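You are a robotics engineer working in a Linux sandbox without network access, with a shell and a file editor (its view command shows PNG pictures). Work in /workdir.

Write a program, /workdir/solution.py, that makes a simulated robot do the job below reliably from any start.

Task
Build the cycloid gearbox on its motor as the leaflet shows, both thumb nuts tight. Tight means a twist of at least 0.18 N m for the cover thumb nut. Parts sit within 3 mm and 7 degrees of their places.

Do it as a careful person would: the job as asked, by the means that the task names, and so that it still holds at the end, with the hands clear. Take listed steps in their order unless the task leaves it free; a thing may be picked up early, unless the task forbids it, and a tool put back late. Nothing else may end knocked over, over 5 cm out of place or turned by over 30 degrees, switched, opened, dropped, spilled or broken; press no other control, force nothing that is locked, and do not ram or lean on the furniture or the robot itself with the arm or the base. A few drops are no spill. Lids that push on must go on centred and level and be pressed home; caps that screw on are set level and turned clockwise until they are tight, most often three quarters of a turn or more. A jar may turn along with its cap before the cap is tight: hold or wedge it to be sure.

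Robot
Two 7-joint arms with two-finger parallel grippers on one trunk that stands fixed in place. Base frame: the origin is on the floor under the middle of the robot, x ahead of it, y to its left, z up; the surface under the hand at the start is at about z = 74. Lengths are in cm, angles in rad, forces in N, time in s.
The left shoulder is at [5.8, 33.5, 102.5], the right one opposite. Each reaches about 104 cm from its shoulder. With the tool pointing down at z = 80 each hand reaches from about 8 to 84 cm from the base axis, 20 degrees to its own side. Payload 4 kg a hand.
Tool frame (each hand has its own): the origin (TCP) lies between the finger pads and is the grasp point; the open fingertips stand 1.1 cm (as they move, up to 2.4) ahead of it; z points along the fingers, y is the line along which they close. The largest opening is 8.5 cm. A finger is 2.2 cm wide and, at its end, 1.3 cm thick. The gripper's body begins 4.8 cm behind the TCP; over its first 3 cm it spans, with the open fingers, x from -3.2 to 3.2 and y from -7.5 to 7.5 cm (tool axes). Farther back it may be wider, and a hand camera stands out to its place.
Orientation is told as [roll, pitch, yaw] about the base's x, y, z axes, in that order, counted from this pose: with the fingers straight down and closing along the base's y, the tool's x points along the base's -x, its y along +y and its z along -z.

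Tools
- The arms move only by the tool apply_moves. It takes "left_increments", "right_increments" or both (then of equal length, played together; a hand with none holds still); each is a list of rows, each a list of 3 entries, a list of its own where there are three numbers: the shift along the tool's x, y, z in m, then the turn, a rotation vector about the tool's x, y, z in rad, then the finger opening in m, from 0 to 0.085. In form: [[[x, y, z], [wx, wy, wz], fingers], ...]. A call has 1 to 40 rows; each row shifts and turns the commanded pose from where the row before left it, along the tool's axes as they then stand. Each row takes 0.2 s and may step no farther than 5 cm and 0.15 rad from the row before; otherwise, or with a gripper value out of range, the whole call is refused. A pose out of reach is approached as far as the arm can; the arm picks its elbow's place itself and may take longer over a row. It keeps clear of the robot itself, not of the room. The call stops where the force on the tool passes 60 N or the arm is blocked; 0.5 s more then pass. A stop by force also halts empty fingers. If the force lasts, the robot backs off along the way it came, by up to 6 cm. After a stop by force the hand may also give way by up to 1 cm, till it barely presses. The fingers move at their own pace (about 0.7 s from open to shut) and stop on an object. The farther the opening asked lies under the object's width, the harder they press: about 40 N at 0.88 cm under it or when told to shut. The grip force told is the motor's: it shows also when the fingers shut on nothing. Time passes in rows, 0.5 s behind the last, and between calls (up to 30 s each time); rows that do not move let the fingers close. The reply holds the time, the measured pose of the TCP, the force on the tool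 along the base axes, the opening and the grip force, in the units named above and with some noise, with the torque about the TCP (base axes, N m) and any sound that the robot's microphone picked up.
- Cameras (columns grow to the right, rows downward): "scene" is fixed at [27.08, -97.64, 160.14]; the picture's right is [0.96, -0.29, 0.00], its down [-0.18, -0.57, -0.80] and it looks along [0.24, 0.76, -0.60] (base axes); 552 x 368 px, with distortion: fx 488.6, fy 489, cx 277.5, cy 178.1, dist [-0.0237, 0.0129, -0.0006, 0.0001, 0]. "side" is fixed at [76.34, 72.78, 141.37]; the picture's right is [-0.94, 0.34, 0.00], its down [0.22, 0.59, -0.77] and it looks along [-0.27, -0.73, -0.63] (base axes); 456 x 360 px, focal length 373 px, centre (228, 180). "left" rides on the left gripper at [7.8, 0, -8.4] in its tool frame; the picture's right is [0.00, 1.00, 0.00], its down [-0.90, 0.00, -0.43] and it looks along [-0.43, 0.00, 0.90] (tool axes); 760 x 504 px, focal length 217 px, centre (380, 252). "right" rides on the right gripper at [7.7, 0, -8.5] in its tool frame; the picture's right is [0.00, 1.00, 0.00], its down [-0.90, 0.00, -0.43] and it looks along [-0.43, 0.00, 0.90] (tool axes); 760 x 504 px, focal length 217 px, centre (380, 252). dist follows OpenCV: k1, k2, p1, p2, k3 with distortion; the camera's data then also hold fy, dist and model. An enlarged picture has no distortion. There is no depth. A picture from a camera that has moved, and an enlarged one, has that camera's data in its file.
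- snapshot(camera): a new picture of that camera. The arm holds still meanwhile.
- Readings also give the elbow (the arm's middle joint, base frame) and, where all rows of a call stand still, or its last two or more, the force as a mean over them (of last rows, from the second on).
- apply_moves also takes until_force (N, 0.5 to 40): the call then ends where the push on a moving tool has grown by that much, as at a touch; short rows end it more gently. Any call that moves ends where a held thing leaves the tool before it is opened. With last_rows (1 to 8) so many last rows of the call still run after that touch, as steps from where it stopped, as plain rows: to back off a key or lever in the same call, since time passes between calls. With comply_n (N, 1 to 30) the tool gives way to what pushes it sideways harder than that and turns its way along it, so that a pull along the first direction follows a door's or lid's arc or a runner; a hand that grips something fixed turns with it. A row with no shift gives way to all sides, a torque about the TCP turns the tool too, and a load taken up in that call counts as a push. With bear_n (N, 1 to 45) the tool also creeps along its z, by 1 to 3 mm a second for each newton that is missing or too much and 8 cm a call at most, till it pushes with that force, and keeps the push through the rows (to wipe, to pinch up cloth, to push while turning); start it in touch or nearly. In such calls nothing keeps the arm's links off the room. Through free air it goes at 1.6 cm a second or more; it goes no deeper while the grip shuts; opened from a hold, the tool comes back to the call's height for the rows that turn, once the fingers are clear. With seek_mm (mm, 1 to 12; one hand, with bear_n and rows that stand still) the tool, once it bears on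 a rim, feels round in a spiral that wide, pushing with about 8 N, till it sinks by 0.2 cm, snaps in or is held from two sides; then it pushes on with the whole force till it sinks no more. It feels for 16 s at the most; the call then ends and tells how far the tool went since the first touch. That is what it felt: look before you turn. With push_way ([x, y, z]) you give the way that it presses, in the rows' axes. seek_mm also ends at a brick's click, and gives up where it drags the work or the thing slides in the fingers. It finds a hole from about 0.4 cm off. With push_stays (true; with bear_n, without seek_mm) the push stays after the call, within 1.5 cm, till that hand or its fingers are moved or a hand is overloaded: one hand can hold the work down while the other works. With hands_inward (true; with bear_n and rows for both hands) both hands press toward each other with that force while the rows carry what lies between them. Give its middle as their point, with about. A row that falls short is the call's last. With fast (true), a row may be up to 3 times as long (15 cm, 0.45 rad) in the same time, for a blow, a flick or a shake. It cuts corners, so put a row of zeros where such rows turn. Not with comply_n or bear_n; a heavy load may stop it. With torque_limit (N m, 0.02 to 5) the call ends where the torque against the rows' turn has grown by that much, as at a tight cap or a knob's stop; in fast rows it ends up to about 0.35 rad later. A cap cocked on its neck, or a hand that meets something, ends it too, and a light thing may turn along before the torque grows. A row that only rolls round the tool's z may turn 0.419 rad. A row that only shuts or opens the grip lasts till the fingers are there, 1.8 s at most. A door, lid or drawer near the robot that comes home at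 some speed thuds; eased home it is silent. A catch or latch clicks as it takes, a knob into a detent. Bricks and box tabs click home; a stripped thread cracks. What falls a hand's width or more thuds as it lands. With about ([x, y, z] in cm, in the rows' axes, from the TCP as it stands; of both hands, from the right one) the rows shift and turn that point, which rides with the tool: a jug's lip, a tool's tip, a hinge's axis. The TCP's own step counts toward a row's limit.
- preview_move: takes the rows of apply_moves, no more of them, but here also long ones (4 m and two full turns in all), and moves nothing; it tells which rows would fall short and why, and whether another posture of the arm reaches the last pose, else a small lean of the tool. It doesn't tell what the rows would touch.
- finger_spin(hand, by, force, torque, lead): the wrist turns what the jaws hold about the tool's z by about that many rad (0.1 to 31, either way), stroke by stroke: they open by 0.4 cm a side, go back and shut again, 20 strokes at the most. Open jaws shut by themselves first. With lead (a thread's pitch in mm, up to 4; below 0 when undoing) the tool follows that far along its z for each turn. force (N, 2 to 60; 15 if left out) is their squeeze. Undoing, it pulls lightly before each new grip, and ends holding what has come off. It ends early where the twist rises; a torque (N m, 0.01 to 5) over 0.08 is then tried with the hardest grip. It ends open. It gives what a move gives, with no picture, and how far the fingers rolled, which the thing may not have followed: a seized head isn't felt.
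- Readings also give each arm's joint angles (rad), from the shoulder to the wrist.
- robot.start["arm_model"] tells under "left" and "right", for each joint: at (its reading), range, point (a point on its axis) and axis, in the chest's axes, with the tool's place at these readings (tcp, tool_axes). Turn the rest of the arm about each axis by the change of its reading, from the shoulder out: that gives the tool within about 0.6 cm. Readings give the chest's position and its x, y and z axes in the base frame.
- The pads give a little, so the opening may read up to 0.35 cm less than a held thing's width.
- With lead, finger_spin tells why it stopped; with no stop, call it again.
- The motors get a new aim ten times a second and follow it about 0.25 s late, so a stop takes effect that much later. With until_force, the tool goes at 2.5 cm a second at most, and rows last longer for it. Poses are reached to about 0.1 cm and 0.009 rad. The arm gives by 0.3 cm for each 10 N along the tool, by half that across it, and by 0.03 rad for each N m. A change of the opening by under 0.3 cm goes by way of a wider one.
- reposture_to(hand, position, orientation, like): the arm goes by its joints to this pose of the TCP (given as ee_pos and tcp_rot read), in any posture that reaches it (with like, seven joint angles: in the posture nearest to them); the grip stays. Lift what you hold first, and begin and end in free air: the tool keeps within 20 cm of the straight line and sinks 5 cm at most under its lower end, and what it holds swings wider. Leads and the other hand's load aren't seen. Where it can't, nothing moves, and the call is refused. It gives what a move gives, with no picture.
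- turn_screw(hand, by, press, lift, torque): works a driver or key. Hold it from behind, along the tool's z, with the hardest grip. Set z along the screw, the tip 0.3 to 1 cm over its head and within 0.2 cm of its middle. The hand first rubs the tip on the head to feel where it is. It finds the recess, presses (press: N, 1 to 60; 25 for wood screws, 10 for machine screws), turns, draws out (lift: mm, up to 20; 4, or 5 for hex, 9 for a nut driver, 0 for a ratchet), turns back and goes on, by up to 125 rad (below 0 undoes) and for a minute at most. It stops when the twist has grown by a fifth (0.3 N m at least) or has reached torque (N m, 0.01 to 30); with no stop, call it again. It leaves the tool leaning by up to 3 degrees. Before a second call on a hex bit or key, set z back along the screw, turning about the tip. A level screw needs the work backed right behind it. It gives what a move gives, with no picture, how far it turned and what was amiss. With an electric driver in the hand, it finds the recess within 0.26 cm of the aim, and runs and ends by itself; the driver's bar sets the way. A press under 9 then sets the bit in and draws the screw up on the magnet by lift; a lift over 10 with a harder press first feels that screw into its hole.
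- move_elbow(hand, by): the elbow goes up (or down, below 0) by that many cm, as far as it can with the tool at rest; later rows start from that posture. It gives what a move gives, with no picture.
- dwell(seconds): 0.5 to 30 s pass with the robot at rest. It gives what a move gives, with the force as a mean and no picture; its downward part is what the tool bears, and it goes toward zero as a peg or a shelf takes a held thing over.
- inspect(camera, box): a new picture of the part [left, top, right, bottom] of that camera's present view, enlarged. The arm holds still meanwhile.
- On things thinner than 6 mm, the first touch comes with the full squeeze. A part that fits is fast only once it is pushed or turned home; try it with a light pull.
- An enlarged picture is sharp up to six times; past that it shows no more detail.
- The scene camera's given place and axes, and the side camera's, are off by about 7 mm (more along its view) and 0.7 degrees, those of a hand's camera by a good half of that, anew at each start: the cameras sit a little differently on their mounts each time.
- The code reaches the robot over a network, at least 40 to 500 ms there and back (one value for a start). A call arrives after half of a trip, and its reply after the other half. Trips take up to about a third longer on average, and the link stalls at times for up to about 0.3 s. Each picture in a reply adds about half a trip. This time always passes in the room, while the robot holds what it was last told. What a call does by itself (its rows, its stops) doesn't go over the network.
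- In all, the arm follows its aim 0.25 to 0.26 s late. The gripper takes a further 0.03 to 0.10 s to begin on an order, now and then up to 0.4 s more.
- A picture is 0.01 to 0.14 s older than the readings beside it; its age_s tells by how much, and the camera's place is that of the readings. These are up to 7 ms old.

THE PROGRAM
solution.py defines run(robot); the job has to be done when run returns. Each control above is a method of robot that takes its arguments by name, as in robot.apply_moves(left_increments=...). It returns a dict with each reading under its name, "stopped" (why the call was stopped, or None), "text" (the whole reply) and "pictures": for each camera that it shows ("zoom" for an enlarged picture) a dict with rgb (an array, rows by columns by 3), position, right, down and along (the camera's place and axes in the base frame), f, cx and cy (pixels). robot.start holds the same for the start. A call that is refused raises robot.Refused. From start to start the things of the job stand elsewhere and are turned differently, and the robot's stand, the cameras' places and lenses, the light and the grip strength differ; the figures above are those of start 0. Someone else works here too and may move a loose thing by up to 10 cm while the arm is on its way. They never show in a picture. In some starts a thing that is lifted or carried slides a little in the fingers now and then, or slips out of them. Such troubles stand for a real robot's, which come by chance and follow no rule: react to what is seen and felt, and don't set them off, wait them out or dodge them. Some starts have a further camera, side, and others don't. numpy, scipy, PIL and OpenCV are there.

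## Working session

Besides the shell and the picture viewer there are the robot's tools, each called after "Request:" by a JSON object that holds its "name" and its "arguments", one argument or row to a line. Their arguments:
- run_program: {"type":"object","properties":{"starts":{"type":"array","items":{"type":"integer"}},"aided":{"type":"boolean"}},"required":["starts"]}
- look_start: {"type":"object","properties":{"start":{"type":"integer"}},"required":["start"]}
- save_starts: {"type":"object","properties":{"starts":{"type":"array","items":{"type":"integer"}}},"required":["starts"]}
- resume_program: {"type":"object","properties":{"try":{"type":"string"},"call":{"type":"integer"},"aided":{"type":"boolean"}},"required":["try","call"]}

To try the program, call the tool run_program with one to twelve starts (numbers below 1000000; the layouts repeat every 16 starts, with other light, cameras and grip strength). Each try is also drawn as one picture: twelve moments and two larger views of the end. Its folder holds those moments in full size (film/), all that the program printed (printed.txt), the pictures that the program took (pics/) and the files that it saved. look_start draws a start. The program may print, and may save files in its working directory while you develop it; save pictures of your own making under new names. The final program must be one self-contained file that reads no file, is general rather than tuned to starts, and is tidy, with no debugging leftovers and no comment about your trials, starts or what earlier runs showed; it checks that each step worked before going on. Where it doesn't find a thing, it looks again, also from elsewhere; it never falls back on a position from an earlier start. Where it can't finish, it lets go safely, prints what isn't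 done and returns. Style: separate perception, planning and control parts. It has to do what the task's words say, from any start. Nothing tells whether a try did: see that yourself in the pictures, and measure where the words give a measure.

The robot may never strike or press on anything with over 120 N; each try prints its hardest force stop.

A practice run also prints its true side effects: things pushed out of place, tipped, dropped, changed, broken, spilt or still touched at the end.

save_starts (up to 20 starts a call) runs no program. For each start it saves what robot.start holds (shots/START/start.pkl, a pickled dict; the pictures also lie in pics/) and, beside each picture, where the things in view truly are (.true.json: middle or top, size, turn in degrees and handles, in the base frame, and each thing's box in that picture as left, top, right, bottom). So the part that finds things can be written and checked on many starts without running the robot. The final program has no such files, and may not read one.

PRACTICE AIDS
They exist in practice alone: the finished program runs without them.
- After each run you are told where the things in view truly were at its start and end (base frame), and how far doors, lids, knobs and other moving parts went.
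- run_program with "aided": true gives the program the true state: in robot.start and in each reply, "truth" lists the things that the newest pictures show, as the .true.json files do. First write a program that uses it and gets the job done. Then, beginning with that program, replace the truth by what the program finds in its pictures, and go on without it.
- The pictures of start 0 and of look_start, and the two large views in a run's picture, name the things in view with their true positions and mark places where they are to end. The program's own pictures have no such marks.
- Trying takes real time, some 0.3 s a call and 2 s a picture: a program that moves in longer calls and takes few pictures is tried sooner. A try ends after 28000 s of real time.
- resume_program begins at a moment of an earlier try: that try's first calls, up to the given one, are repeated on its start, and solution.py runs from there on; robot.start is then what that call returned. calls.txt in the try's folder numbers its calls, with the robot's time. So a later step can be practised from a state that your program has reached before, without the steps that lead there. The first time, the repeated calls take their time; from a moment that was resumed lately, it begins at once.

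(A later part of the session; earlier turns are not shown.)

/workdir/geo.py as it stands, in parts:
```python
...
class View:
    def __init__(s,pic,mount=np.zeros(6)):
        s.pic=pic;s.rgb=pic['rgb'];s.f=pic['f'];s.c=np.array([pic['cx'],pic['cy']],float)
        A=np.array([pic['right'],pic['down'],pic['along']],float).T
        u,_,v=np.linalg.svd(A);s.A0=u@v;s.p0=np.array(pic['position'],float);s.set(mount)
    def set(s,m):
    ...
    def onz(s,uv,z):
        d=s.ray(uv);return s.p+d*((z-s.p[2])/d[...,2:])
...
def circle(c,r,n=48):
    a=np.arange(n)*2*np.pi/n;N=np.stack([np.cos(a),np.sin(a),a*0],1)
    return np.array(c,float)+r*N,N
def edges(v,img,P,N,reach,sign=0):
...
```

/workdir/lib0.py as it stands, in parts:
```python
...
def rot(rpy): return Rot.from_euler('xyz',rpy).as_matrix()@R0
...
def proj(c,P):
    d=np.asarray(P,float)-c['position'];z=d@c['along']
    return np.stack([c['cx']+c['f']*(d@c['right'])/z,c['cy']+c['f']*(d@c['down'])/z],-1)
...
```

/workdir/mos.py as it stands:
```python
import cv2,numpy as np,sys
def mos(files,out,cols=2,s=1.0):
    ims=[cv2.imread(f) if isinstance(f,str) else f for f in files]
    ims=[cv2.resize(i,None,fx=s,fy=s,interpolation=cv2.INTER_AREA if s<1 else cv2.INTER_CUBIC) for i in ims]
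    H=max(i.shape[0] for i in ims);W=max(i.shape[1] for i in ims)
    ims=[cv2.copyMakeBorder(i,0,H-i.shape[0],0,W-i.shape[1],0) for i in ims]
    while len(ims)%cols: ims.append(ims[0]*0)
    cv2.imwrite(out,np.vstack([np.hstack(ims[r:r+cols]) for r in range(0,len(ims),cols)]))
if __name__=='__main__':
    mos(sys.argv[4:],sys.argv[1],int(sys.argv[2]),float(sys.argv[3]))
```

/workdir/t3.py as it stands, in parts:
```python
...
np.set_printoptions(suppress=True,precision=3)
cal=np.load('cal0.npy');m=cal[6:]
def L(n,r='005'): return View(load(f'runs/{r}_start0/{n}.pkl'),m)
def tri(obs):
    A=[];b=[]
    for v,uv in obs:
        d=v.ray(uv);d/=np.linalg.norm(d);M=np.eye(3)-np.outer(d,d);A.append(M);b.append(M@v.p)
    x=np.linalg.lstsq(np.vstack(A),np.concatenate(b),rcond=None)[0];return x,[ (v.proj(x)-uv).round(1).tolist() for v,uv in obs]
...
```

View /workdir/v/a.png

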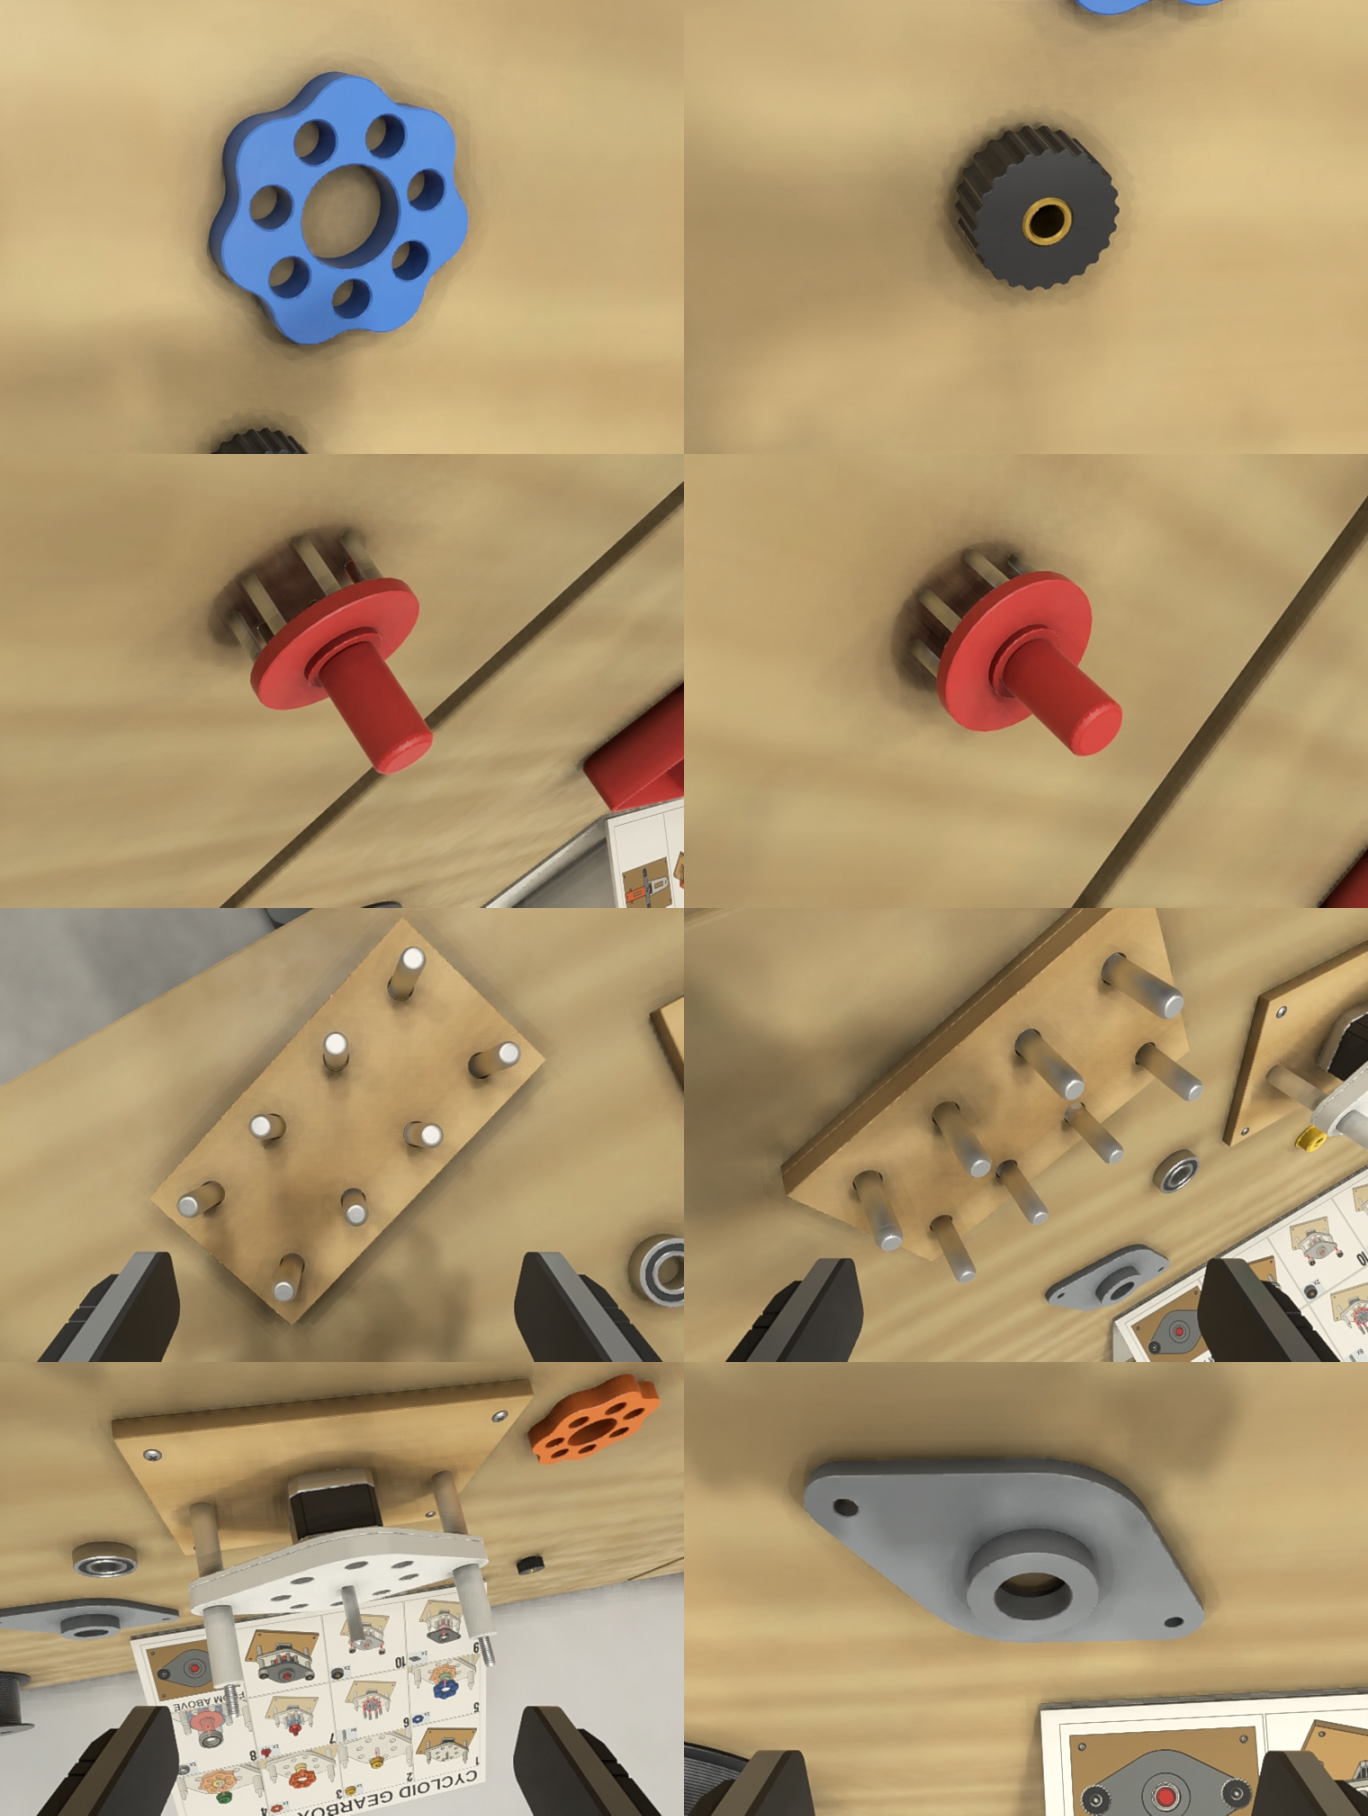

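View /workdir/v/b.png

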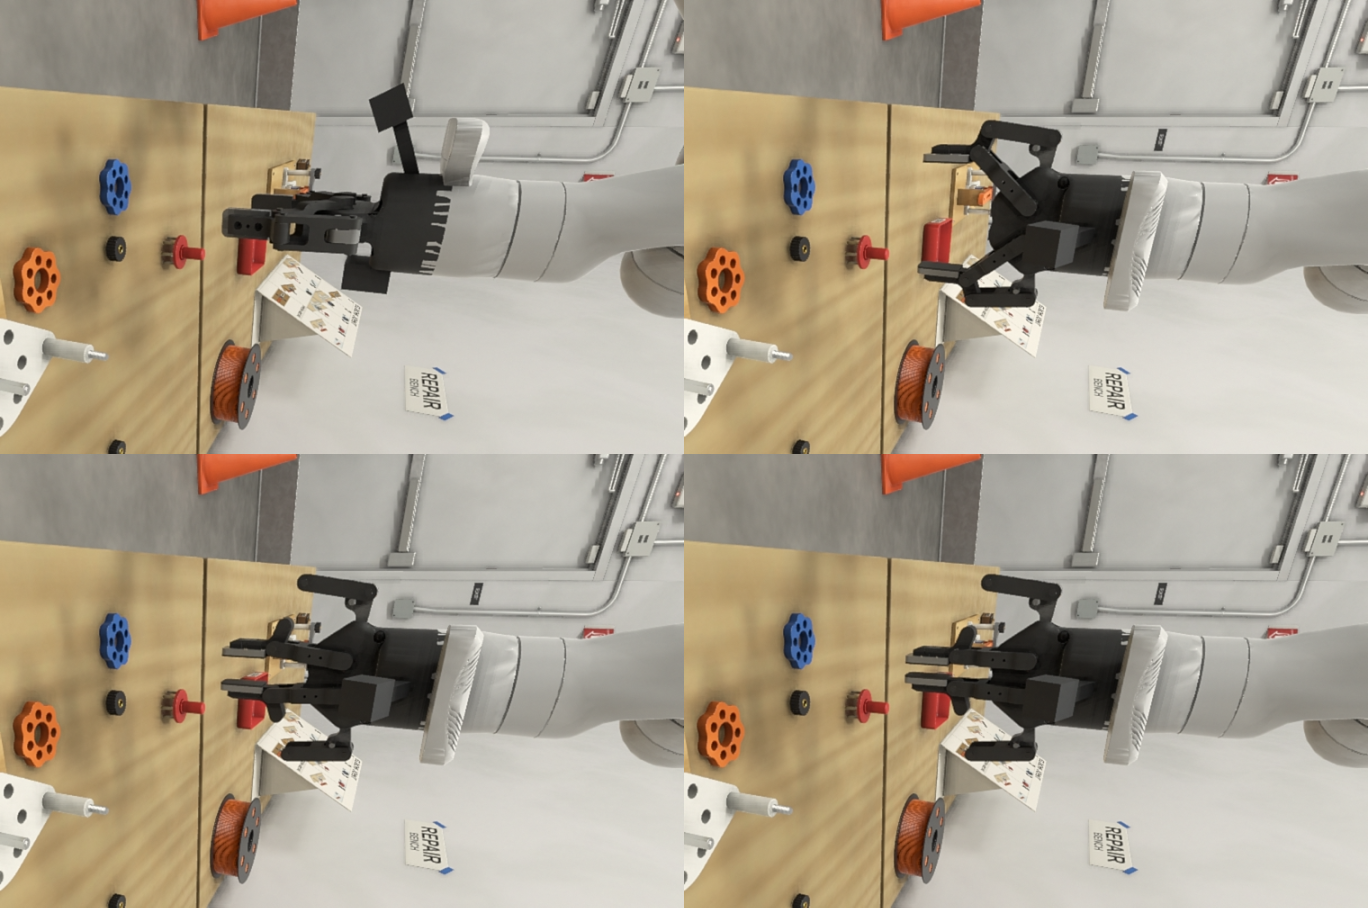

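```bash
cd /workdir; sed -i 's/cal0.npy/cal1.npy/' t3.py; cat > t6.py <<'EOF'
from t3 import *
from lib0 import rot
def plane(v,o,a,b,ra,rb,res):
    A,B=np.meshgrid(np.arange(*ra,res),np.arange(*rb,res))
    uv=v.proj(o+A[...,None]*a+B[...,None]*b).astype(np.float32)
    im=cv2.remap(v.rgb[:,:,::-1],uv[...,0],uv[...,1],cv2.INTER_CUBIC)
    for i in range(int(ra[0]),int(ra[1])+1):
        for j in range(int(rb[0]),int(rb[1])+1):
            cv2.drawMarker(im,(int(round((i-ra[0])/res)),int(round((j-rb[0])/res))),(255,0,255),cv2.MARKER_CROSS,9 if i%5==0 and j%5==0 else 3)
    return im
ims=[]
for k in [0,1,3]:
    v=L('g%d'%k,'008');o=v.pic['read'];p=np.array(o['left_ee_pos']);R=rot(o['left_tcp_rot'])
    ims.append(plane(v,p,R[:,0 if k==0 else 1],R[:,2],(-8,12) if k==0 else (-10,10),(-17,4),.04))
mos(ims,'v/a.png',3)
f=[L('fl0','008'),L('fl1','008')]
print('flange top',tri([(f[0],[405/.9,296/.9]),(f[1],[414/.9,277/.9])]))
r=[L('rack0','008'),L('rack1','008')]
for a,b in [([412,50],[490,98]),([284,384],[282,365]),([188,297],[206,333]),([508,145],[510,183])]:
    print('roller',tri([(r[0],np.array(a)/.9),(r[1],np.array(b)/.9)]))
for a,b in [([151,290],[103,287]),([545,151],[505,143])]:
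    print('rack corner',tri([(r[0],np.array(a)/.9),(r[1],np.array(b)/.9)]))
print([r[0].onz(np.array(a)/.9,75.6) for a in [[151,290],[545,151],[404,10],[293,415]]])
h=L('h0');print('board',[h.onz(a,75.2)-cal[:3] for a in [[208,38],[608,38],[241,333],[565,333]]],tri([(h,[259,311]),(L('h3'),[190,255])]))
c=[L('cover0'),L('cov','008')]
print('cover',tri([(c[0],[210/.9,135/.9]),(c[1],[162/.9,145/.9])]),tri([(c[0],[467/.9,293/.9]),(c[1],[490/.9,260/.9])]),tri([(c[0],[350/.9,231/.9]),(c[1],[349/.9,233/.9])]))
EOF
python3 t6.py
```

```text
flange top (array([59.749, 38.925, 79.507]), [[1.1, 0.1], [-1.1, 0.1]])
roller (array([ 45.783, -24.931,  79.205]), [[0.5, -0.8], [-0.8, 0.5]])
roller (array([ 54.678, -35.249,  78.895]), [[1.1, -0.9], [-0.9, 1.0]])
roller (array([ 49.812, -36.826,  79.075]), [[0.0, -0.0], [-0.0, 0.0]])
roller (array([ 50.529, -23.298,  79.077]), [[0.2, -0.2], [-0.2, 0.1]])
rack corner (array([ 48.702, -39.477,  75.677]), [[-0.6, 0.4], [0.6, -0.6]])
rack corner (array([ 51.685, -20.687,  75.891]), [[-0.3, 0.3], [0.3, -0.2]])
[array([ 48.697, -39.481,  75.6  ]), array([ 51.704, -20.534,  75.6  ]), array([ 43.277, -23.362,  75.6  ]), array([ 57.146, -36.611,  75.6  ])]
board [array([-5.885, -8.275, -4.936]), array([-5.88 ,  8.336, -4.936]), array([ 5.921, -8.309, -4.936]), array([ 5.936,  8.436, -4.936])] (array([ 63.133, -13.314,  74.895]), [[-0.3, -0.0], [0.5, 0.0]])
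cover (array([ 72.521, -30.058,  74.597]), [[-0.2, -0.1], [0.3, 0.0]]) (array([ 79.534, -19.401,  74.677]), [[-0.1, -0.0], [0.1, 0.0]]) (array([ 76.039, -24.734,  75.627]), [[0.0, 0.0], [-0.0, -0.0]])
```

View /workdir/v/a.png

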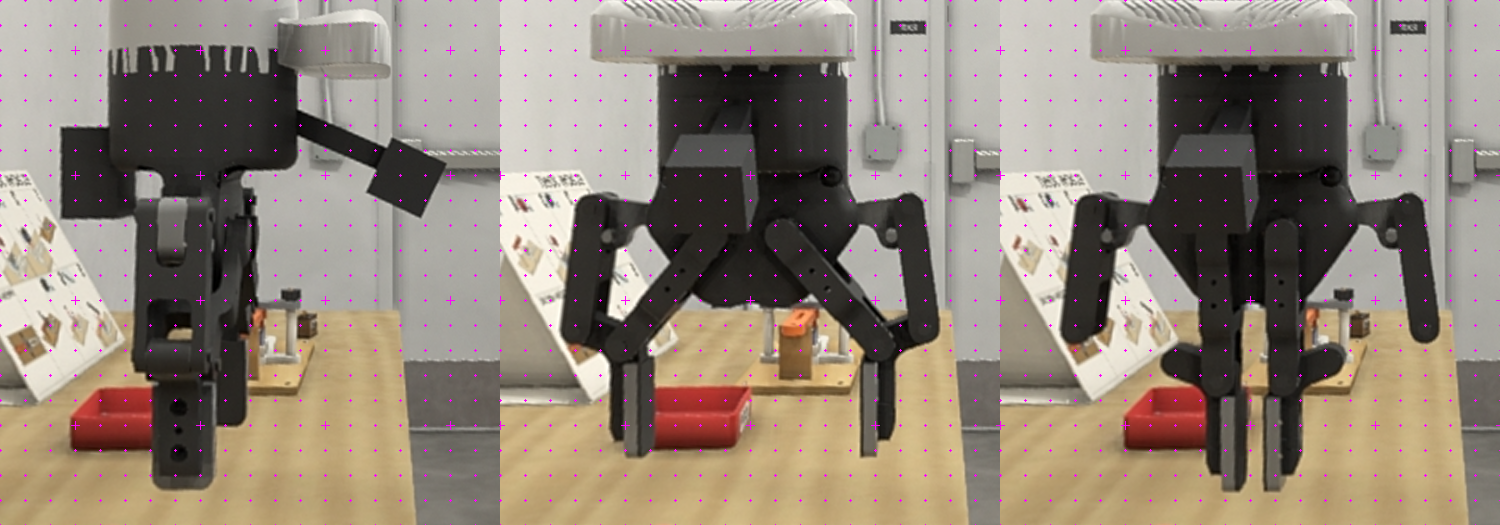

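```bash
mkdir -p /workdir/src; cd /workdir; cat > src/a_geometry.py <<'EOF'
"""Builds the cycloid gearbox on its motor, in the order of the leaflet.

Lengths are in cm, angles in rad, forces in N. A pose is a 4 x 4 matrix in the base frame.
The file has five parts: geometry, perception, planning, control and the job itself.
"""
import itertools
import re

import cv2
import numpy as np
from scipy.optimize import least_squares
from scipy.spatial.transform import Rotation

# ======================================================================================
# Geometry
# ======================================================================================

TAU = 2 * np.pi
UP = np.array([0.0, 0.0, 1.0])
FINGERS_DOWN = np.diag([-1.0, 1.0, -1.0])


def pose(position=(0, 0, 0), rotation=np.eye(3)):
    matrix = np.eye(4)
    matrix[:3, :3] = rotation
    matrix[:3, 3] = position
    return matrix


def turn(vector):
    return Rotation.from_rotvec(vector).as_matrix()


def turn_vector(rotation):
    return Rotation.from_matrix(rotation).as_rotvec()


def upright(position, yaw=0.0):
    return pose(position, turn(yaw * UP))


def shifted(frame, shift):
    return pose(frame[:3, 3] + shift, frame[:3, :3])


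def raised(frame, height):
    return shifted(frame, height * UP)


def carry(frame, points):
    return np.asarray(points, float) @ frame[:3, :3].T + frame[:3, 3]


def inverse(frame):
    return np.linalg.inv(frame)


def yaw_of(frame):
    return np.arctan2(frame[1, 0] - frame[0, 1], frame[0, 0] + frame[1, 1])


def lean_of(frame):
    return np.arccos(np.clip(frame[2, 2], -1, 1))


def wrap(angle, period=TAU):
    return (angle + period / 2) % period - period / 2


def norm(vectors):
    return np.linalg.norm(vectors, axis=-1)


def unit(vectors):
    vectors = np.asarray(vectors, float)
    return vectors / np.maximum(norm(vectors), 1e-12)[..., None]


def heading(angle):
    angle = np.asarray(angle, float)
    return np.stack([np.cos(angle), np.sin(angle), np.zeros_like(angle)], -1)


def ring(radius, count, phase=0.0):
    return radius * heading(phase + np.arange(count) * TAU / count)


EOF
cat > src/c_vision.py <<'EOF'
# ======================================================================================
# Perception: pictures, and fitting the edges of a known shape to them
# ======================================================================================

class View:
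    """A picture and its camera. `mount` is the camera's offset from its stated place."""

    def __init__(self, picture, mount=np.zeros(6), tool=None):
        self.rgb = picture["rgb"]
        self.focal = picture["f"]
        self.centre = np.array([picture["cx"], picture["cy"]]) - 0.5
        self.stated = stated_camera(picture)
        self.tool = tool
        self.remount(mount)
        self._tones = None

    def remount(self, mount):
        self.camera = self.stated @ pose(mount[:3], turn(mount[3:]))
        self.eye = self.camera[:3, 3]
        return self

    def project(self, points):
        local = (np.asarray(points, float) - self.eye) @ self.camera[:3, :3]
        return self.centre + self.focal * local[..., :2] / np.maximum(local[..., 2:], 1e-3)

    def rays(self, pixels):
        flat = (np.asarray(pixels, float) - self.centre) / self.focal
        return np.concatenate([flat, np.ones_like(flat[..., :1])], -1) @ self.camera[:3, :3].T

    def on_level(self, pixels, height):
        rays = self.rays(pixels)
        return self.eye + rays * (height - self.eye[2]) / np.minimum(rays[..., 2:], -1e-3)

    def cm_per_pixel(self, point):
        return ((point - self.eye) @ self.camera[:3, 2]) / self.focal

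    def shows(self, pixels, border=2):
        size = np.array(self.rgb.shape[1::-1])
        return np.all((pixels >= border) & (pixels < size - border), axis=-1)

    @property
    def tones(self):
        """Log brightness, red over green and blue over green; their steps ignore the light."""
        if self._tones is None:
            level = 0.15 * float(np.median(self.rgb)) + 5
            logs = np.log(cv2.GaussianBlur(self.rgb.astype(np.float32), (0, 0), 0.8) + level)
            red, green, blue = cv2.split(logs)
            self._tones = cv2.merge([(red + green + blue) / 3, red - green, blue - green])
        return self._tones


def stated_camera(picture):
    u, _, v = np.linalg.svd(np.array([picture["right"], picture["down"], picture["along"]]).T)
    return pose(picture["position"], u @ v)


def sample(image, pixels):
    pixels = np.asarray(pixels, np.float32)
    return cv2.remap(image, pixels[..., 0], pixels[..., 1], cv2.INTER_LINEAR,
                     borderMode=cv2.BORDER_REPLICATE)


class Outline:
    """The edges of a shape that a view can show with the shape at a given pose."""

    def __init__(self, view, shape, frame, grip=None, screens=()):
        eye = carry(inverse(frame), view.eye)
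        points, tangents, sides, polar, groups = shape.edges_from(eye)
        world = carry(frame, points)
        pixels = view.project(world)
        keep = view.shows(pixels, 4)
        if grip is not None:
            keep &= ~behind_fingers(view, world, grip)
        for screen, place in screens:
            back = inverse(place)
            keep &= ~screen.hides(carry(back, world), carry(back, view.eye))
        along = unit(view.project(carry(frame, points + 0.01 * tangents)) - pixels)
        normals = np.stack([along[:, 1], -along[:, 0]], 1)
        outward = view.project(carry(frame, points + 0.01 * sides)) - pixels
        normals *= np.where(np.sum(outward * normals, 1) < 0, -1, 1)[:, None]
        self.view = view
        self.points, self.pixels, self.normals = points[keep], pixels[keep], normals[keep]
        self.polar, self.groups = polar[keep], groups[keep]

    def lock_on(self, reach):
        """Finds the picture's edge across each point, within `reach` pixels."""
        steps = np.arange(-np.ceil(reach) - 1, np.ceil(reach) + 1.01, 0.5)
        lines = self.pixels[:, None] + steps[None, :, None] * self.normals[:, None]
        slope = 2 * np.gradient(sample(self.view.tones, lines), axis=1)
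        polar = self.polar[:, None]
        strength = np.where(polar == 0, norm(slope), np.maximum(slope[..., 0] * polar, 0))
        peak = np.zeros_like(strength, bool)
        peak[:, 1:-1] = (strength[:, 1:-1] >= strength[:, :-2]) & (strength[:, 1:-1] > strength[:, 2:])
        appeal = np.sqrt(strength) * peak * np.exp(-0.5 * (steps / reach) ** 2)
        best = np.clip(appeal.argmax(1), 1, len(steps) - 2)
        rows = np.arange(len(best))
        before, top, after = (strength[rows, best + k] for k in (-1, 0, 1))
        fraction = np.clip(0.5 * (before - after) / np.minimum(before - 2 * top + after, -1e-6), -1, 1)
        self.found = self.pixels + (steps[best] + 0.5 * fraction)[:, None] * self.normals
        self.weights = np.clip((top * peak[rows, best] - 0.008) / 0.025, 0, 1)
        return self

    def misses(self, frame):
        return np.sum((self.view.project(carry(frame, self.points)) - self.found) * self.normals, 1)


def behind_fingers(view, points, grip):
    """Which points the fingers of the camera's own hand hide, at the opening `grip`."""
    back = inverse(view.tool)
    eye, local = carry(back, view.eye), carry(back, points)
    path = local[:, None] + np.linspace(0.005, 0.6, 60)[None, :, None] * (eye - local)[:, None]
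    x, y, z = np.abs(path[..., 0]), np.abs(path[..., 1]) - grip / 2, path[..., 2] - finger_tip(grip)
    finger = (x < 1.2) & (y > -0.05) & (y < 1.45) & (z < 0.1) & (z > -3.7)
    knuckle = (x < 2.1) & (y > -0.3) & (y < 3.4) & (z <= -3.5)
    body = (x < 3.3) & (path[..., 2] < -4.6)
    return np.any(finger | knuckle | body, axis=1)


def search(view, shape, frames, radius, grain=0.05, grip=None, screens=()):
    """Slides each of `frames` across the picture by up to `radius`; gives (score, pose), best first."""
    middle = carry(frames[0], shape.middle)
    scale = min(1.0, view.cm_per_pixel(middle) / grain)
    tones = cv2.resize(view.tones, None, fx=scale, fy=scale, interpolation=cv2.INTER_AREA)
    tones = cv2.GaussianBlur(tones, (0, 0), 0.8)
    down, across = np.gradient(tones, axis=(0, 1))
    span = int(np.ceil(radius * scale / view.cm_per_pixel(middle)))
    layers = {}

    def layer(direction, polar):
        if (direction, polar) not in layers:
            slope = np.cos(direction * TAU / 16) * across + np.sin(direction * TAU / 16) * down
            other = np.sin(direction * TAU / 16) * across - np.cos(direction * TAU / 16) * down
            strength = norm(slope) if polar == 0 else slope[..., 0] * polar
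            strength = strength - 0.5 * norm(other)
            layers[direction, polar] = np.pad(strength / (np.abs(strength) + 0.04), span)
        return layers[direction, polar]

    results = []
    for frame in frames:
        outline = Outline(view, shape, frame, grip, screens)
        if len(outline.points) < 8:
            continue
        spots = np.round((outline.pixels + 0.5) * scale - 0.5).astype(int)
        spots = np.clip(spots, 0, np.array(tones.shape[1::-1]) - 1)
        directions = np.round(np.arctan2(*outline.normals.T[::-1]) * 16 / TAU).astype(int) % 16
        total = np.zeros((2 * span + 1, 2 * span + 1), np.float32)
        for (u, v), direction, polar in zip(spots, directions, outline.polar):
            total += layer(direction, polar)[v:v + 2 * span + 1, u:u + 2 * span + 1]
        v, u = np.unravel_index(total.argmax(), total.shape)
        anchor = carry(frame, shape.middle)
        pixel = view.project(anchor) + (np.array([u, v]) - span) / scale
        moved = shifted(frame, view.on_level(pixel, anchor[2]) - anchor)
        results.append((float(total[v, u]) / len(spots), moved))
    return sorted(results, key=lambda result: -result[0])


def refine(views, shape, frame, spread, reaches=(0.12, 0.06, 0.035), grip=None, screens=(), prior=None):
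    """Fits the pose to the edges in `views`; gives it and the share of edges that agree with it.

    `spread` tells how far the pose may lie from `prior`: three shifts, then three turns."""
    prior = frame if prior is None else prior
    pivot = carry(prior, shape.middle)
    spread = np.maximum(spread, 1e-4)

    def placed(values):
        change = values * spread
        return pose(pivot + change[:3], turn(change[3:])) @ shifted(prior, -pivot)

    values = np.r_[carry(frame, shape.middle) - pivot, turn_vector(frame[:3, :3] @ prior[:3, :3].T)] / spread
    values = np.where(spread > 1e-4, values, 0)
    outlines = []
    for reach in (*reaches, reaches[-1]):
        outlines = [Outline(view, shape, placed(values), grip, screens) for view in views]
        outlines = [outline.lock_on(max(1.5, reach / outline.view.cm_per_pixel(pivot)))
                    for outline in outlines if len(outline.points) >= 8]
        if not outlines:
            return frame, 0.0

        def costs(trial):
            terms = [trial]
            for outline in outlines:
                width = max(0.6, 0.25 * reach / outline.view.cm_per_pixel(pivot))
                miss = outline.misses(placed(trial)) / width
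                terms.append(0.7 * outline.weights * np.sign(miss) * np.sqrt(np.log1p(miss ** 2)))
            return np.concatenate(terms)

        values = least_squares(costs, values, method="lm", max_nfev=80, xtol=1e-4, ftol=1e-4).x
    frame = placed(values)
    agree = [(np.abs(outline.misses(frame)) < max(1.0, 0.02 / outline.view.cm_per_pixel(pivot)))
             & (outline.weights > 0.3) for outline in outlines]
    return frame, float(np.mean(np.concatenate(agree)))


EOF
cat > src/b_shapes.py <<'EOF'
# ======================================================================================
# The kit: sizes and shapes. A part's frame lies under its middle, z up.
# ======================================================================================

ECCENTRICITY = 0.2
LOBE_PITCH = TAU / 7
ROLLER_RING = 3.3
POST_OFFSET = 6.4
PLATE_HEIGHT = 6.3
POST_TOP = 3.75
STUD_TOP = 5.35
SHAFT_TOP = 3.0


def finger_tip(opening):
    """How far the fingertips stand ahead of the TCP."""
    return np.sqrt(5.7 ** 2 - (opening / 2 - 0.55) ** 2) - 3.3


class Shape:
    """The edges by which a thing is recognised, and the cylinders of it that hide edges."""

    def __init__(self, middle):
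        self.middle = np.array([0, 0, middle], float)
        self.loops, self.shafts, self.solids = [], [], []

    def loop(self, points, outward, slopes=(0, 90), polar=0, tangents=None):
        """A level edge between two faces that slope toward `outward` by `slopes` degrees.

        `polar` is 1 where the outward side is the brighter one, -1 where it is the darker."""
        tangents = np.cross(UP, outward)
        faces = [np.sin(a) * outward + np.cos(a) * UP for a in np.radians(slopes)]
        self.loops.append((points, tangents, outward, faces, polar))
        return self

    def rim(self, radius, height, slopes=(0, 90), polar=0, at=(0, 0), count=None):
        outward = ring(1.0, count or int(np.clip(40 * radius, 16, 64)))
        return self.loop(radius * outward + [at[0], at[1], height], outward, slopes, polar)

    def hole(self, radius, height, polar=1, at=(0, 0), count=None):
        return self.rim(radius, height, (0, -90), polar, at, count)

    def contour(self, points, height, slopes=(0, 90), polar=0):
        """A closed edge through `points`, which run anticlockwise."""
        along = unit(np.roll(points, -1, 0) - np.roll(points, 1, 0))
        return self.loop(points + height * UP, np.cross(along, UP), slopes, polar)

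    def solid(self, radius, low, high, at=(0, 0)):
        self.solids.append((np.array(at[:2], float), radius, low, high))
        return self

    def shaft(self, radius, low, high, at=(0, 0), count=10):
        """A cylinder that is recognised by its two sides."""
        self.shafts.append((np.array([at[0], at[1], 0.0]), radius, np.linspace(low, high, count)))
        return self

    def hides(self, points, eye):
        hidden = np.zeros(len(points), bool)
        rays = eye - points
        for at, radius, low, high in self.solids:
            rise = np.where(np.abs(rays[:, 2]) < 1e-6, 1e-6, rays[:, 2])
            ends = np.sort(np.clip((np.array([low + 0.02, high - 0.02]) - points[:, 2:]) / rise[:, None], 0, 1))
            start, run = points[:, :2] - at, rays[:, :2]
            nearest = np.clip(-np.sum(start * run, 1) / np.maximum(np.sum(run * run, 1), 1e-9), *ends.T)
            hidden |= (ends[:, 1] > ends[:, 0]) & (norm(start + nearest[:, None] * run) < radius - 0.02)
        return hidden

    def edges_from(self, eye):
        """Points, tangents, outward sides, polarities and edge numbers that face `eye`."""
        found = []
        for points, tangents, outward, faces, polar in self.loops:
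            toward = unit(eye - points)
            seen = np.maximum(*(np.sum(face * toward, 1) for face in faces)) > 0.08
            found.append((points[seen], tangents[seen], outward[seen], np.full(seen.sum(), polar)))
        for at, radius, heights in self.shafts:
            offset = (eye - at)[:2]
            half = np.arccos(min(1.0, radius / max(norm(offset), 1e-6)))
            outward = np.repeat(heading(np.arctan2(offset[1], offset[0]) + np.array([-half, half])), len(heights), 0)
            points = at + radius * outward + np.tile(heights, 2)[:, None] * UP
            found.append((points, np.tile(UP, (len(points), 1)), outward, np.zeros(len(points), int)))
        groups = np.concatenate([np.full(len(item[0]), k) for k, item in enumerate(found)])
        columns = [np.concatenate(column) for column in zip(*found)] + [groups]
        seen = ~self.hides(columns[0], eye)
        return [column[seen] for column in columns]


def cam_shape(bore):
    """The flat of the bore, and the black mark beside it, lie toward +x."""
    shape = Shape(1.2).solid(1.1, 0, 1.1)
    shape.rim(1.0, 1.2, (0, 45)).rim(1.1, 1.1, (45, 90)).rim(1.3, 0.15, (0, 90))
    arc = heading(np.linspace(0.9, TAU - 0.9, 20))
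    shape.loop(0.42 * arc + [bore, 0, 1.17], arc, (-45, -90), 1)
    mark = np.array([bore + 0.56, 0, 1.21])
    for outward, half, across, count in ((0, 0.09, 0.2, 12), (np.pi, 0.09, 0.2, 12),
                                         (np.pi / 2, 0.24, 0.04, 4), (-np.pi / 2, 0.24, 0.04, 4)):
        line = np.linspace(-across, across, count)[:, None] * heading(outward + np.pi / 2)
        shape.loop(mark + half * heading(outward) + line, np.tile(heading(outward), (count, 1)), (0, 0), 1)
    return shape


def disc_shape(lobe_at_hole):
    """One of the seven holes lies toward +x."""
    angles = np.arange(126) * TAU / 126
    sign = 1 if lobe_at_hole else -1
    path = ROLLER_RING * heading(angles) + sign * ECCENTRICITY * heading(8 * angles)
    along = unit(np.roll(path, -1, 0) - np.roll(path, 1, 0))
    shape = Shape(1.0).contour(path - 0.55 * np.cross(along, UP), 1.0).hole(1.13, 1.0, 0)
    for at in ring(1.8, 7):
        shape.hole(0.45, 1.0, 0, at)
    return shape


def rhombus(end, side):
    """The outline of the housing's plate and of the cover: long along x."""
    slope = np.arccos((side - end) / POST_OFFSET)
    tip = np.array([POST_OFFSET, 0, 0])
    quarter = np.vstack([tip + end * heading(np.linspace(0, slope, 5)[:-1] + slope / 8),
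                         np.linspace(tip + end * heading(slope), side * heading(slope), 14)[1:-1],
                         side * heading(np.linspace(slope, np.pi / 2, 8)[:-1])])
    half = np.vstack([quarter, quarter[::-1] * [-1, 1, 1]])
    return np.vstack([half, -half])


def housing_shape():
    """Its frame lies on the plate at the motor's shaft; x points along the posts, as the shaft's flat does."""
    shape = Shape(0.0).solid(0.45, 0, SHAFT_TOP)
    for at in ring(ROLLER_RING, 8):
        shape.hole(0.53, 0.0, 1, at, 24)
    for side in (-1, 1):
        shape.solid(0.85, 0, POST_TOP, (side * POST_OFFSET, 0)).solid(0.35, 0, STUD_TOP, (side * POST_OFFSET, 0))
    return shape


def cover_shape():
    shape = Shape(0.8).solid(2.3, 0, 1.8).contour(rhombus(1.2, 4.3), 0.8).rim(2.3, 1.8).hole(1.4, 1.8, 0)
    for side in (-1, 1):
        shape.hole(0.36, 0.8, 0, (side * POST_OFFSET, 0), 24)
    return shape


def flange_shape():
    """One of the seven pins lies toward +x."""
    shape = Shape(2.9).solid(2.4, 2.4, 2.9).solid(0.85, 2.9, 5.6)
    shape.rim(2.4, 2.9).rim(2.4, 2.4, (90, 180)).rim(0.85, 5.6, (45, 90)).shaft(0.85, 3.3, 5.5)
    return shape


def pins_shape():
    shape = Shape(1.0).solid(2.4, 2.4, 2.9)
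    for at in ring(1.8, 7):
        shape.shaft(0.22, 0.3, 2.3, at, 14).solid(0.22, 0, 2.4, at)
    return shape


def bearing_shape():
    return Shape(1.0).rim(1.75, 1.0).rim(1.48, 1.0, (0, 0), 1).rim(1.13, 1.0, (0, 0), -1).hole(0.87, 1.0, 0)


def nut_shape():
    return Shape(1.5).rim(1.36, 1.5).rim(0.47, 1.52, (0, 0), -1, count=32).hole(0.32, 1.48, 1, count=24)


def roller_shape():
    return Shape(4.6).rim(0.35, 4.6, (0, 45), count=24).rim(0.5, 4.45, (45, 90), count=32)


EOF
cat > dev.py <<'EOF'
import glob,pickle,json,sys
exec(''.join(open(f).read() for f in sorted(glob.glob('/workdir/src/[a-g]_*.py'))))
from mos import mos
np.set_printoptions(suppress=True,precision=3,linewidth=160)
def load(f): return pickle.load(open(f,'rb'))
def overlay(v,items,s=2,crop=True,pad=25,size=None):
    im=cv2.resize(v.rgb[:,:,::-1],None,fx=s,fy=s,interpolation=cv2.INTER_CUBIC);al=[]
    for it in items:
        o=Outline(v,*it);al.append(o.pixels)
        for u in o.pixels: cv2.circle(im,(int(round((u[0]+.5)*s-.5)),int(round((u[1]+.5)*s-.5))),1,(255,0,255),-1)
    al=np.vstack(al)
    if crop and len(al):
        a=np.maximum((al.min(0)-pad)*s,0).astype(int);b=((al.max(0)+pad)*s).astype(int);im=im[a[1]:b[1],a[0]:b[0]]
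    if size: k=size/max(im.shape[:2]);im=cv2.resize(im,None,fx=k,fy=k,interpolation=cv2.INTER_AREA)
    return im
EOF
cat > t7.py <<'EOF'
from dev import *
import time
m=np.load('cal1.npy')[6:]
def L(n,r='005'): return View(load(f'runs/{r}_start0/{n}.pkl'),m)
ims=[]
for name,sh,vs,c,per in [('y',cam_shape(-.2),[L('yellow0'),L('yellow1')],[71.2,-3.4],TAU),('g',cam_shape(.2),[L('green0'),L('green1')],[44.6,-10.2],TAU),('o',disc_shape(True),[L('orange0'),L('orange1')],[55.8,7.6],LOBE_PITCH),('b',disc_shape(False),[L('blue0','008')],[49.3,23.2],LOBE_PITCH),('bear',bearing_shape(),[L('bear0'),L('bear1')],[64.2,-19.1],.1),('cover',cover_shape(),[L('cov','008'),L('cover0'),L('cover1')],[76.2,-24.8],np.pi),('nut',nut_shape(),[L('nut0','008')],[55.9,21.9],.1),('fl',flange_shape(),[L('fl0','008'),L('fl1','008')],[59.8,38.6],.1),('rol',roller_shape(),[L('rack1','008'),L('rack0','008')],[50,-36.9],.1)]:
    t=time.time()
    r=search(vs[0],sh,[upright([*c,73.85+.6*(name=='rol')],a) for a in np.arange(0,per,.1 if name!='cover' else .03)],1.0)
    f,q=refine(vs,sh,r[0][1],[1,1,.3,0,0,.5])
    print(name,round(r[0][0],2),f[:3,3],np.degrees(yaw_of(f)).round(1),round(q,2),round(time.time()-t,2))
    for v in vs:
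        o=Outline(v,sh,f).lock_on(4);d=-o.misses(f)*v.cm_per_pixel(f[:3,3])
        print('    ',[round(float(np.median(d[o.groups==g])),3) for g in np.unique(o.groups)])
    ims.append(overlay(vs[0],[(sh,f)]+([(pins_shape(),search(vs[0],pins_shape(),[f@upright([0,0,0],a) for a in np.arange(0,LOBE_PITCH,.02)],0.01)[0][1])] if name=='fl' else []),3,size=500))
mos(ims,'v/a.png',3)
EOF
python3 t7.py
```

```text
y 0.78 [71.047 -3.365 73.952] -15.6 0.82 0.44
     [0.01, 0.004, 0.012, -0.017, -0.005, -0.002, -0.003, -0.002]
     [0.018, -0.001, 0.007, -0.015, -0.012, -0.0, 0.0, -0.013]
g 0.75 [ 44.386 -10.19   74.035] -2.5 0.85 0.66
     [0.009, -0.0, 0.01, -0.016, -0.01, 0.011, -0.002, 0.004]
     [0.013, -0.008, 0.003, -0.023, -0.003, -0.001, 0.005, -0.011]
o 0.76 [55.548  7.602 73.963] 29.2 0.75 0.34
     [-0.003, -0.002, -0.001, -0.002, -0.0, -0.002, 0.0, -0.003, -0.003]
     [-0.002, -0.011, -0.007, -0.015, -0.01, -0.006, -0.005, -0.01, -0.005]
b 0.79 [49.276 23.245 73.956] 8.3 0.75 0.3
     [-0.002, -0.005, 0.0, -0.005, 0.002, -0.006, -0.002, -0.004, -0.003]
bear 0.86 [ 64.151 -19.048  73.868] -0.1 0.96 0.35
     [0.0, -0.007, -0.009, -0.008]
     [0.004, -0.011, -0.007, -0.007]
cover 0.54 [ 76.053 -24.737  73.816] 56.3 0.65 1.32
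     [0.003, 0.008, -0.023, -0.016, -0.022]
     [-0.003, -0.079, -0.074, -0.011, -0.026]
     [0.001, -0.112, -0.119, -0.013, -0.034]
nut 0.77 [55.655 21.895 74.115] -0.0 0.65 0.3
     [0.001, 0.0, -0.002]
fl 0.7 [59.074 37.558 74.033] -0.3 0.24 0.44
     [-0.041, 0.014, 0.004, -0.019]
     [0.006, 0.009, 0.009, -0.006]
rol 0.55 [ 49.843 -36.821  74.494] 7.3 0.72 0.52
     [0.023, 0.001]
     [0.034, -0.016]
```

View /workdir/v/a.png

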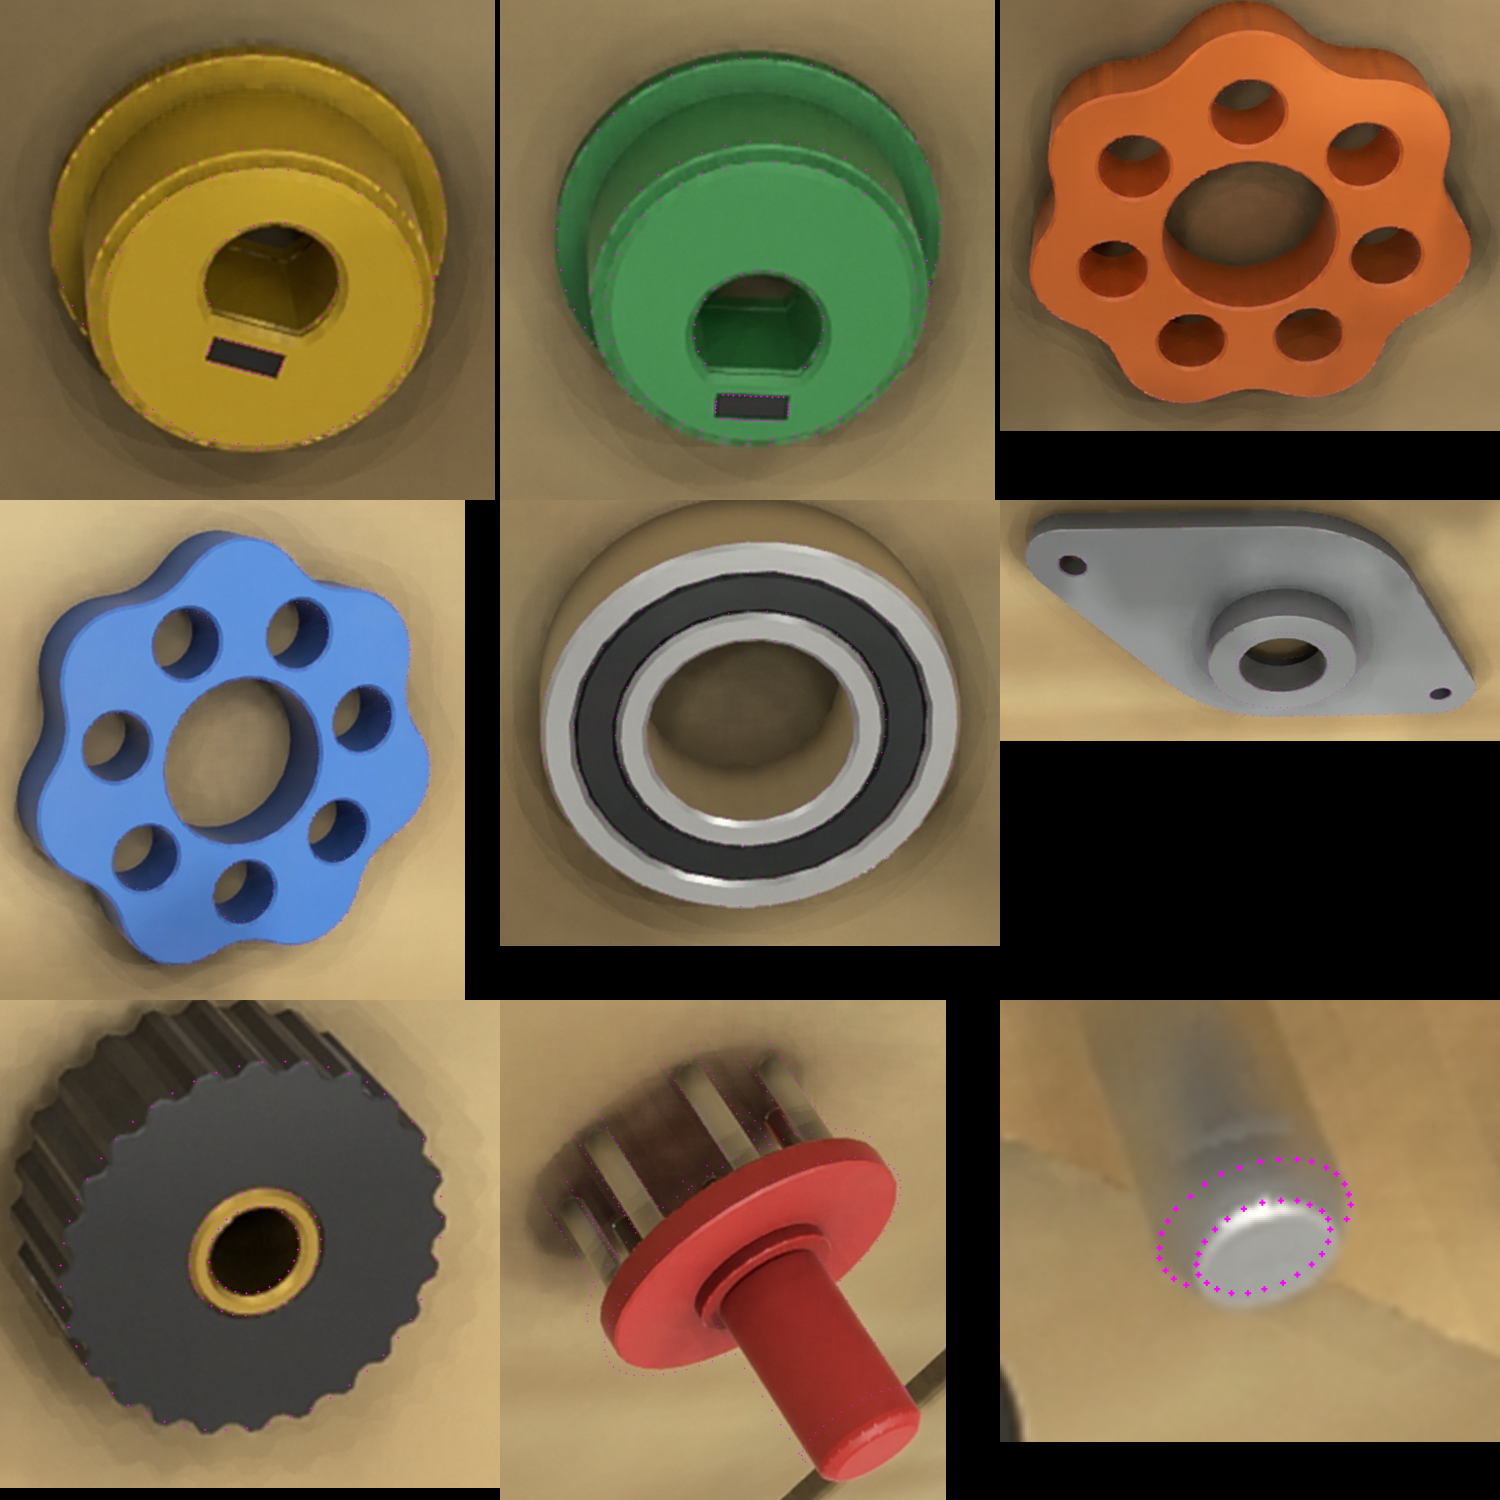

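```bash
cd /workdir; cat > t8.py <<'EOF'
from dev import *
m=np.load('cal1.npy')[6:]
def L(n,r='005',m=m): return View(load(f'runs/{r}_start0/{n}.pkl'),m)
def fit(vs,mk,p0,xy,z,yaw=0,reaches=(10,6,4,2.5,2),freeyaw=False):
    x=np.r_[p0,xy,yaw]
    F=lambda x:upright([x[-3],x[-2],z],x[-1] if freeyaw else yaw)
    for reach in reaches:
        O=[Outline(v,mk(*x[:-3]),F(x)).lock_on(reach) for v in vs]
        def res(y):
            out=[(y-x)*3]
            for v,o in zip(vs,O):
                o2=Outline(v,mk(*y[:-3]),F(y));idx=np.argmin(norm(o.pixels[:,None]-o2.pixels[None])+1000*(o.groups[:,None]!=o2.groups[None]),1)
                out.append(o.weights*np.sum((o2.pixels[idx]-o.found)*o.normals,1))
            return np.concatenate(out)
        x=least_squares(res,x,loss='cauchy',f_scale=reach/4,diff_step=1e-5).x
    return x,mk(*x[:-3]),F(x)
def fl(top,low,tz,sr,R):
    return Shape(2.9).solid(R,low,top).solid(sr,top,tz).rim(R,top).rim(R,low,(90,180)).rim(sr,tz,(45,90)).shaft(sr,3.3,5.5)
vs=[L('fl0','008'),L('fl1','008')]
x,sh,F=fit(vs,fl,[2.6,2.15,5.65,.85,2.4],[59.75,38.8],73.8,reaches=(14,10,6,4,2.5,2));print('flange',x)
def pins(r,Rr): 
    s=Shape(1).solid(2.4,x[1],x[0])
    for at in ring(Rr,7): s.shaft(r,.5,2.0,at,14).solid(r,0,2.2,at)
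    return s
r=search(vs[0],pins(.19,1.8),[F@upright([0,0,0],a) for a in np.arange(0,LOBE_PITCH,.02)],0.01)
x2,sh2,F2=fit(vs,pins,[.19,1.8],x[-3:-1],73.8,yaw_of(r[0][1]),(4,3,2),True);print(x2,np.degrees(x2[-1]))
ims=[overlay(v,[(sh,F),(sh2,F2)],3,size=700) for v in vs]
def cv(pz,bz,br,hr,sr): 
    s=Shape(.8).solid(br,0,bz).contour(rhombus(1.2,4.3),pz).rim(br,bz).hole(hr,bz,0)
    for side in (-1,1): s.hole(sr,pz,0,(side*6.4,0),24)
    return s
vs=[L('cover0'),L('cov','008'),L('cover1')]
x,sh,F=fit(vs,cv,[.8,1.8,2.25,1.33,.34],[76.05,-24.73],73.8,np.radians(56.3),(5,4,3,2,2),True);print('cover',x)
ims+=[overlay(v,[(sh,F)],3,size=700) for v in vs[:2]]
mos(ims,'v/a.png',2)
EOF
python3 t8.py
```

```text
flange [ 2.634  2.211  5.859  0.817  2.391 59.641 38.638  0.   ]
[ 0.209  1.832 59.602 38.565  0.213] 12.21066710800696
cover [  0.828   1.925   2.195   1.279   0.339  76.053 -24.733   0.983]
```

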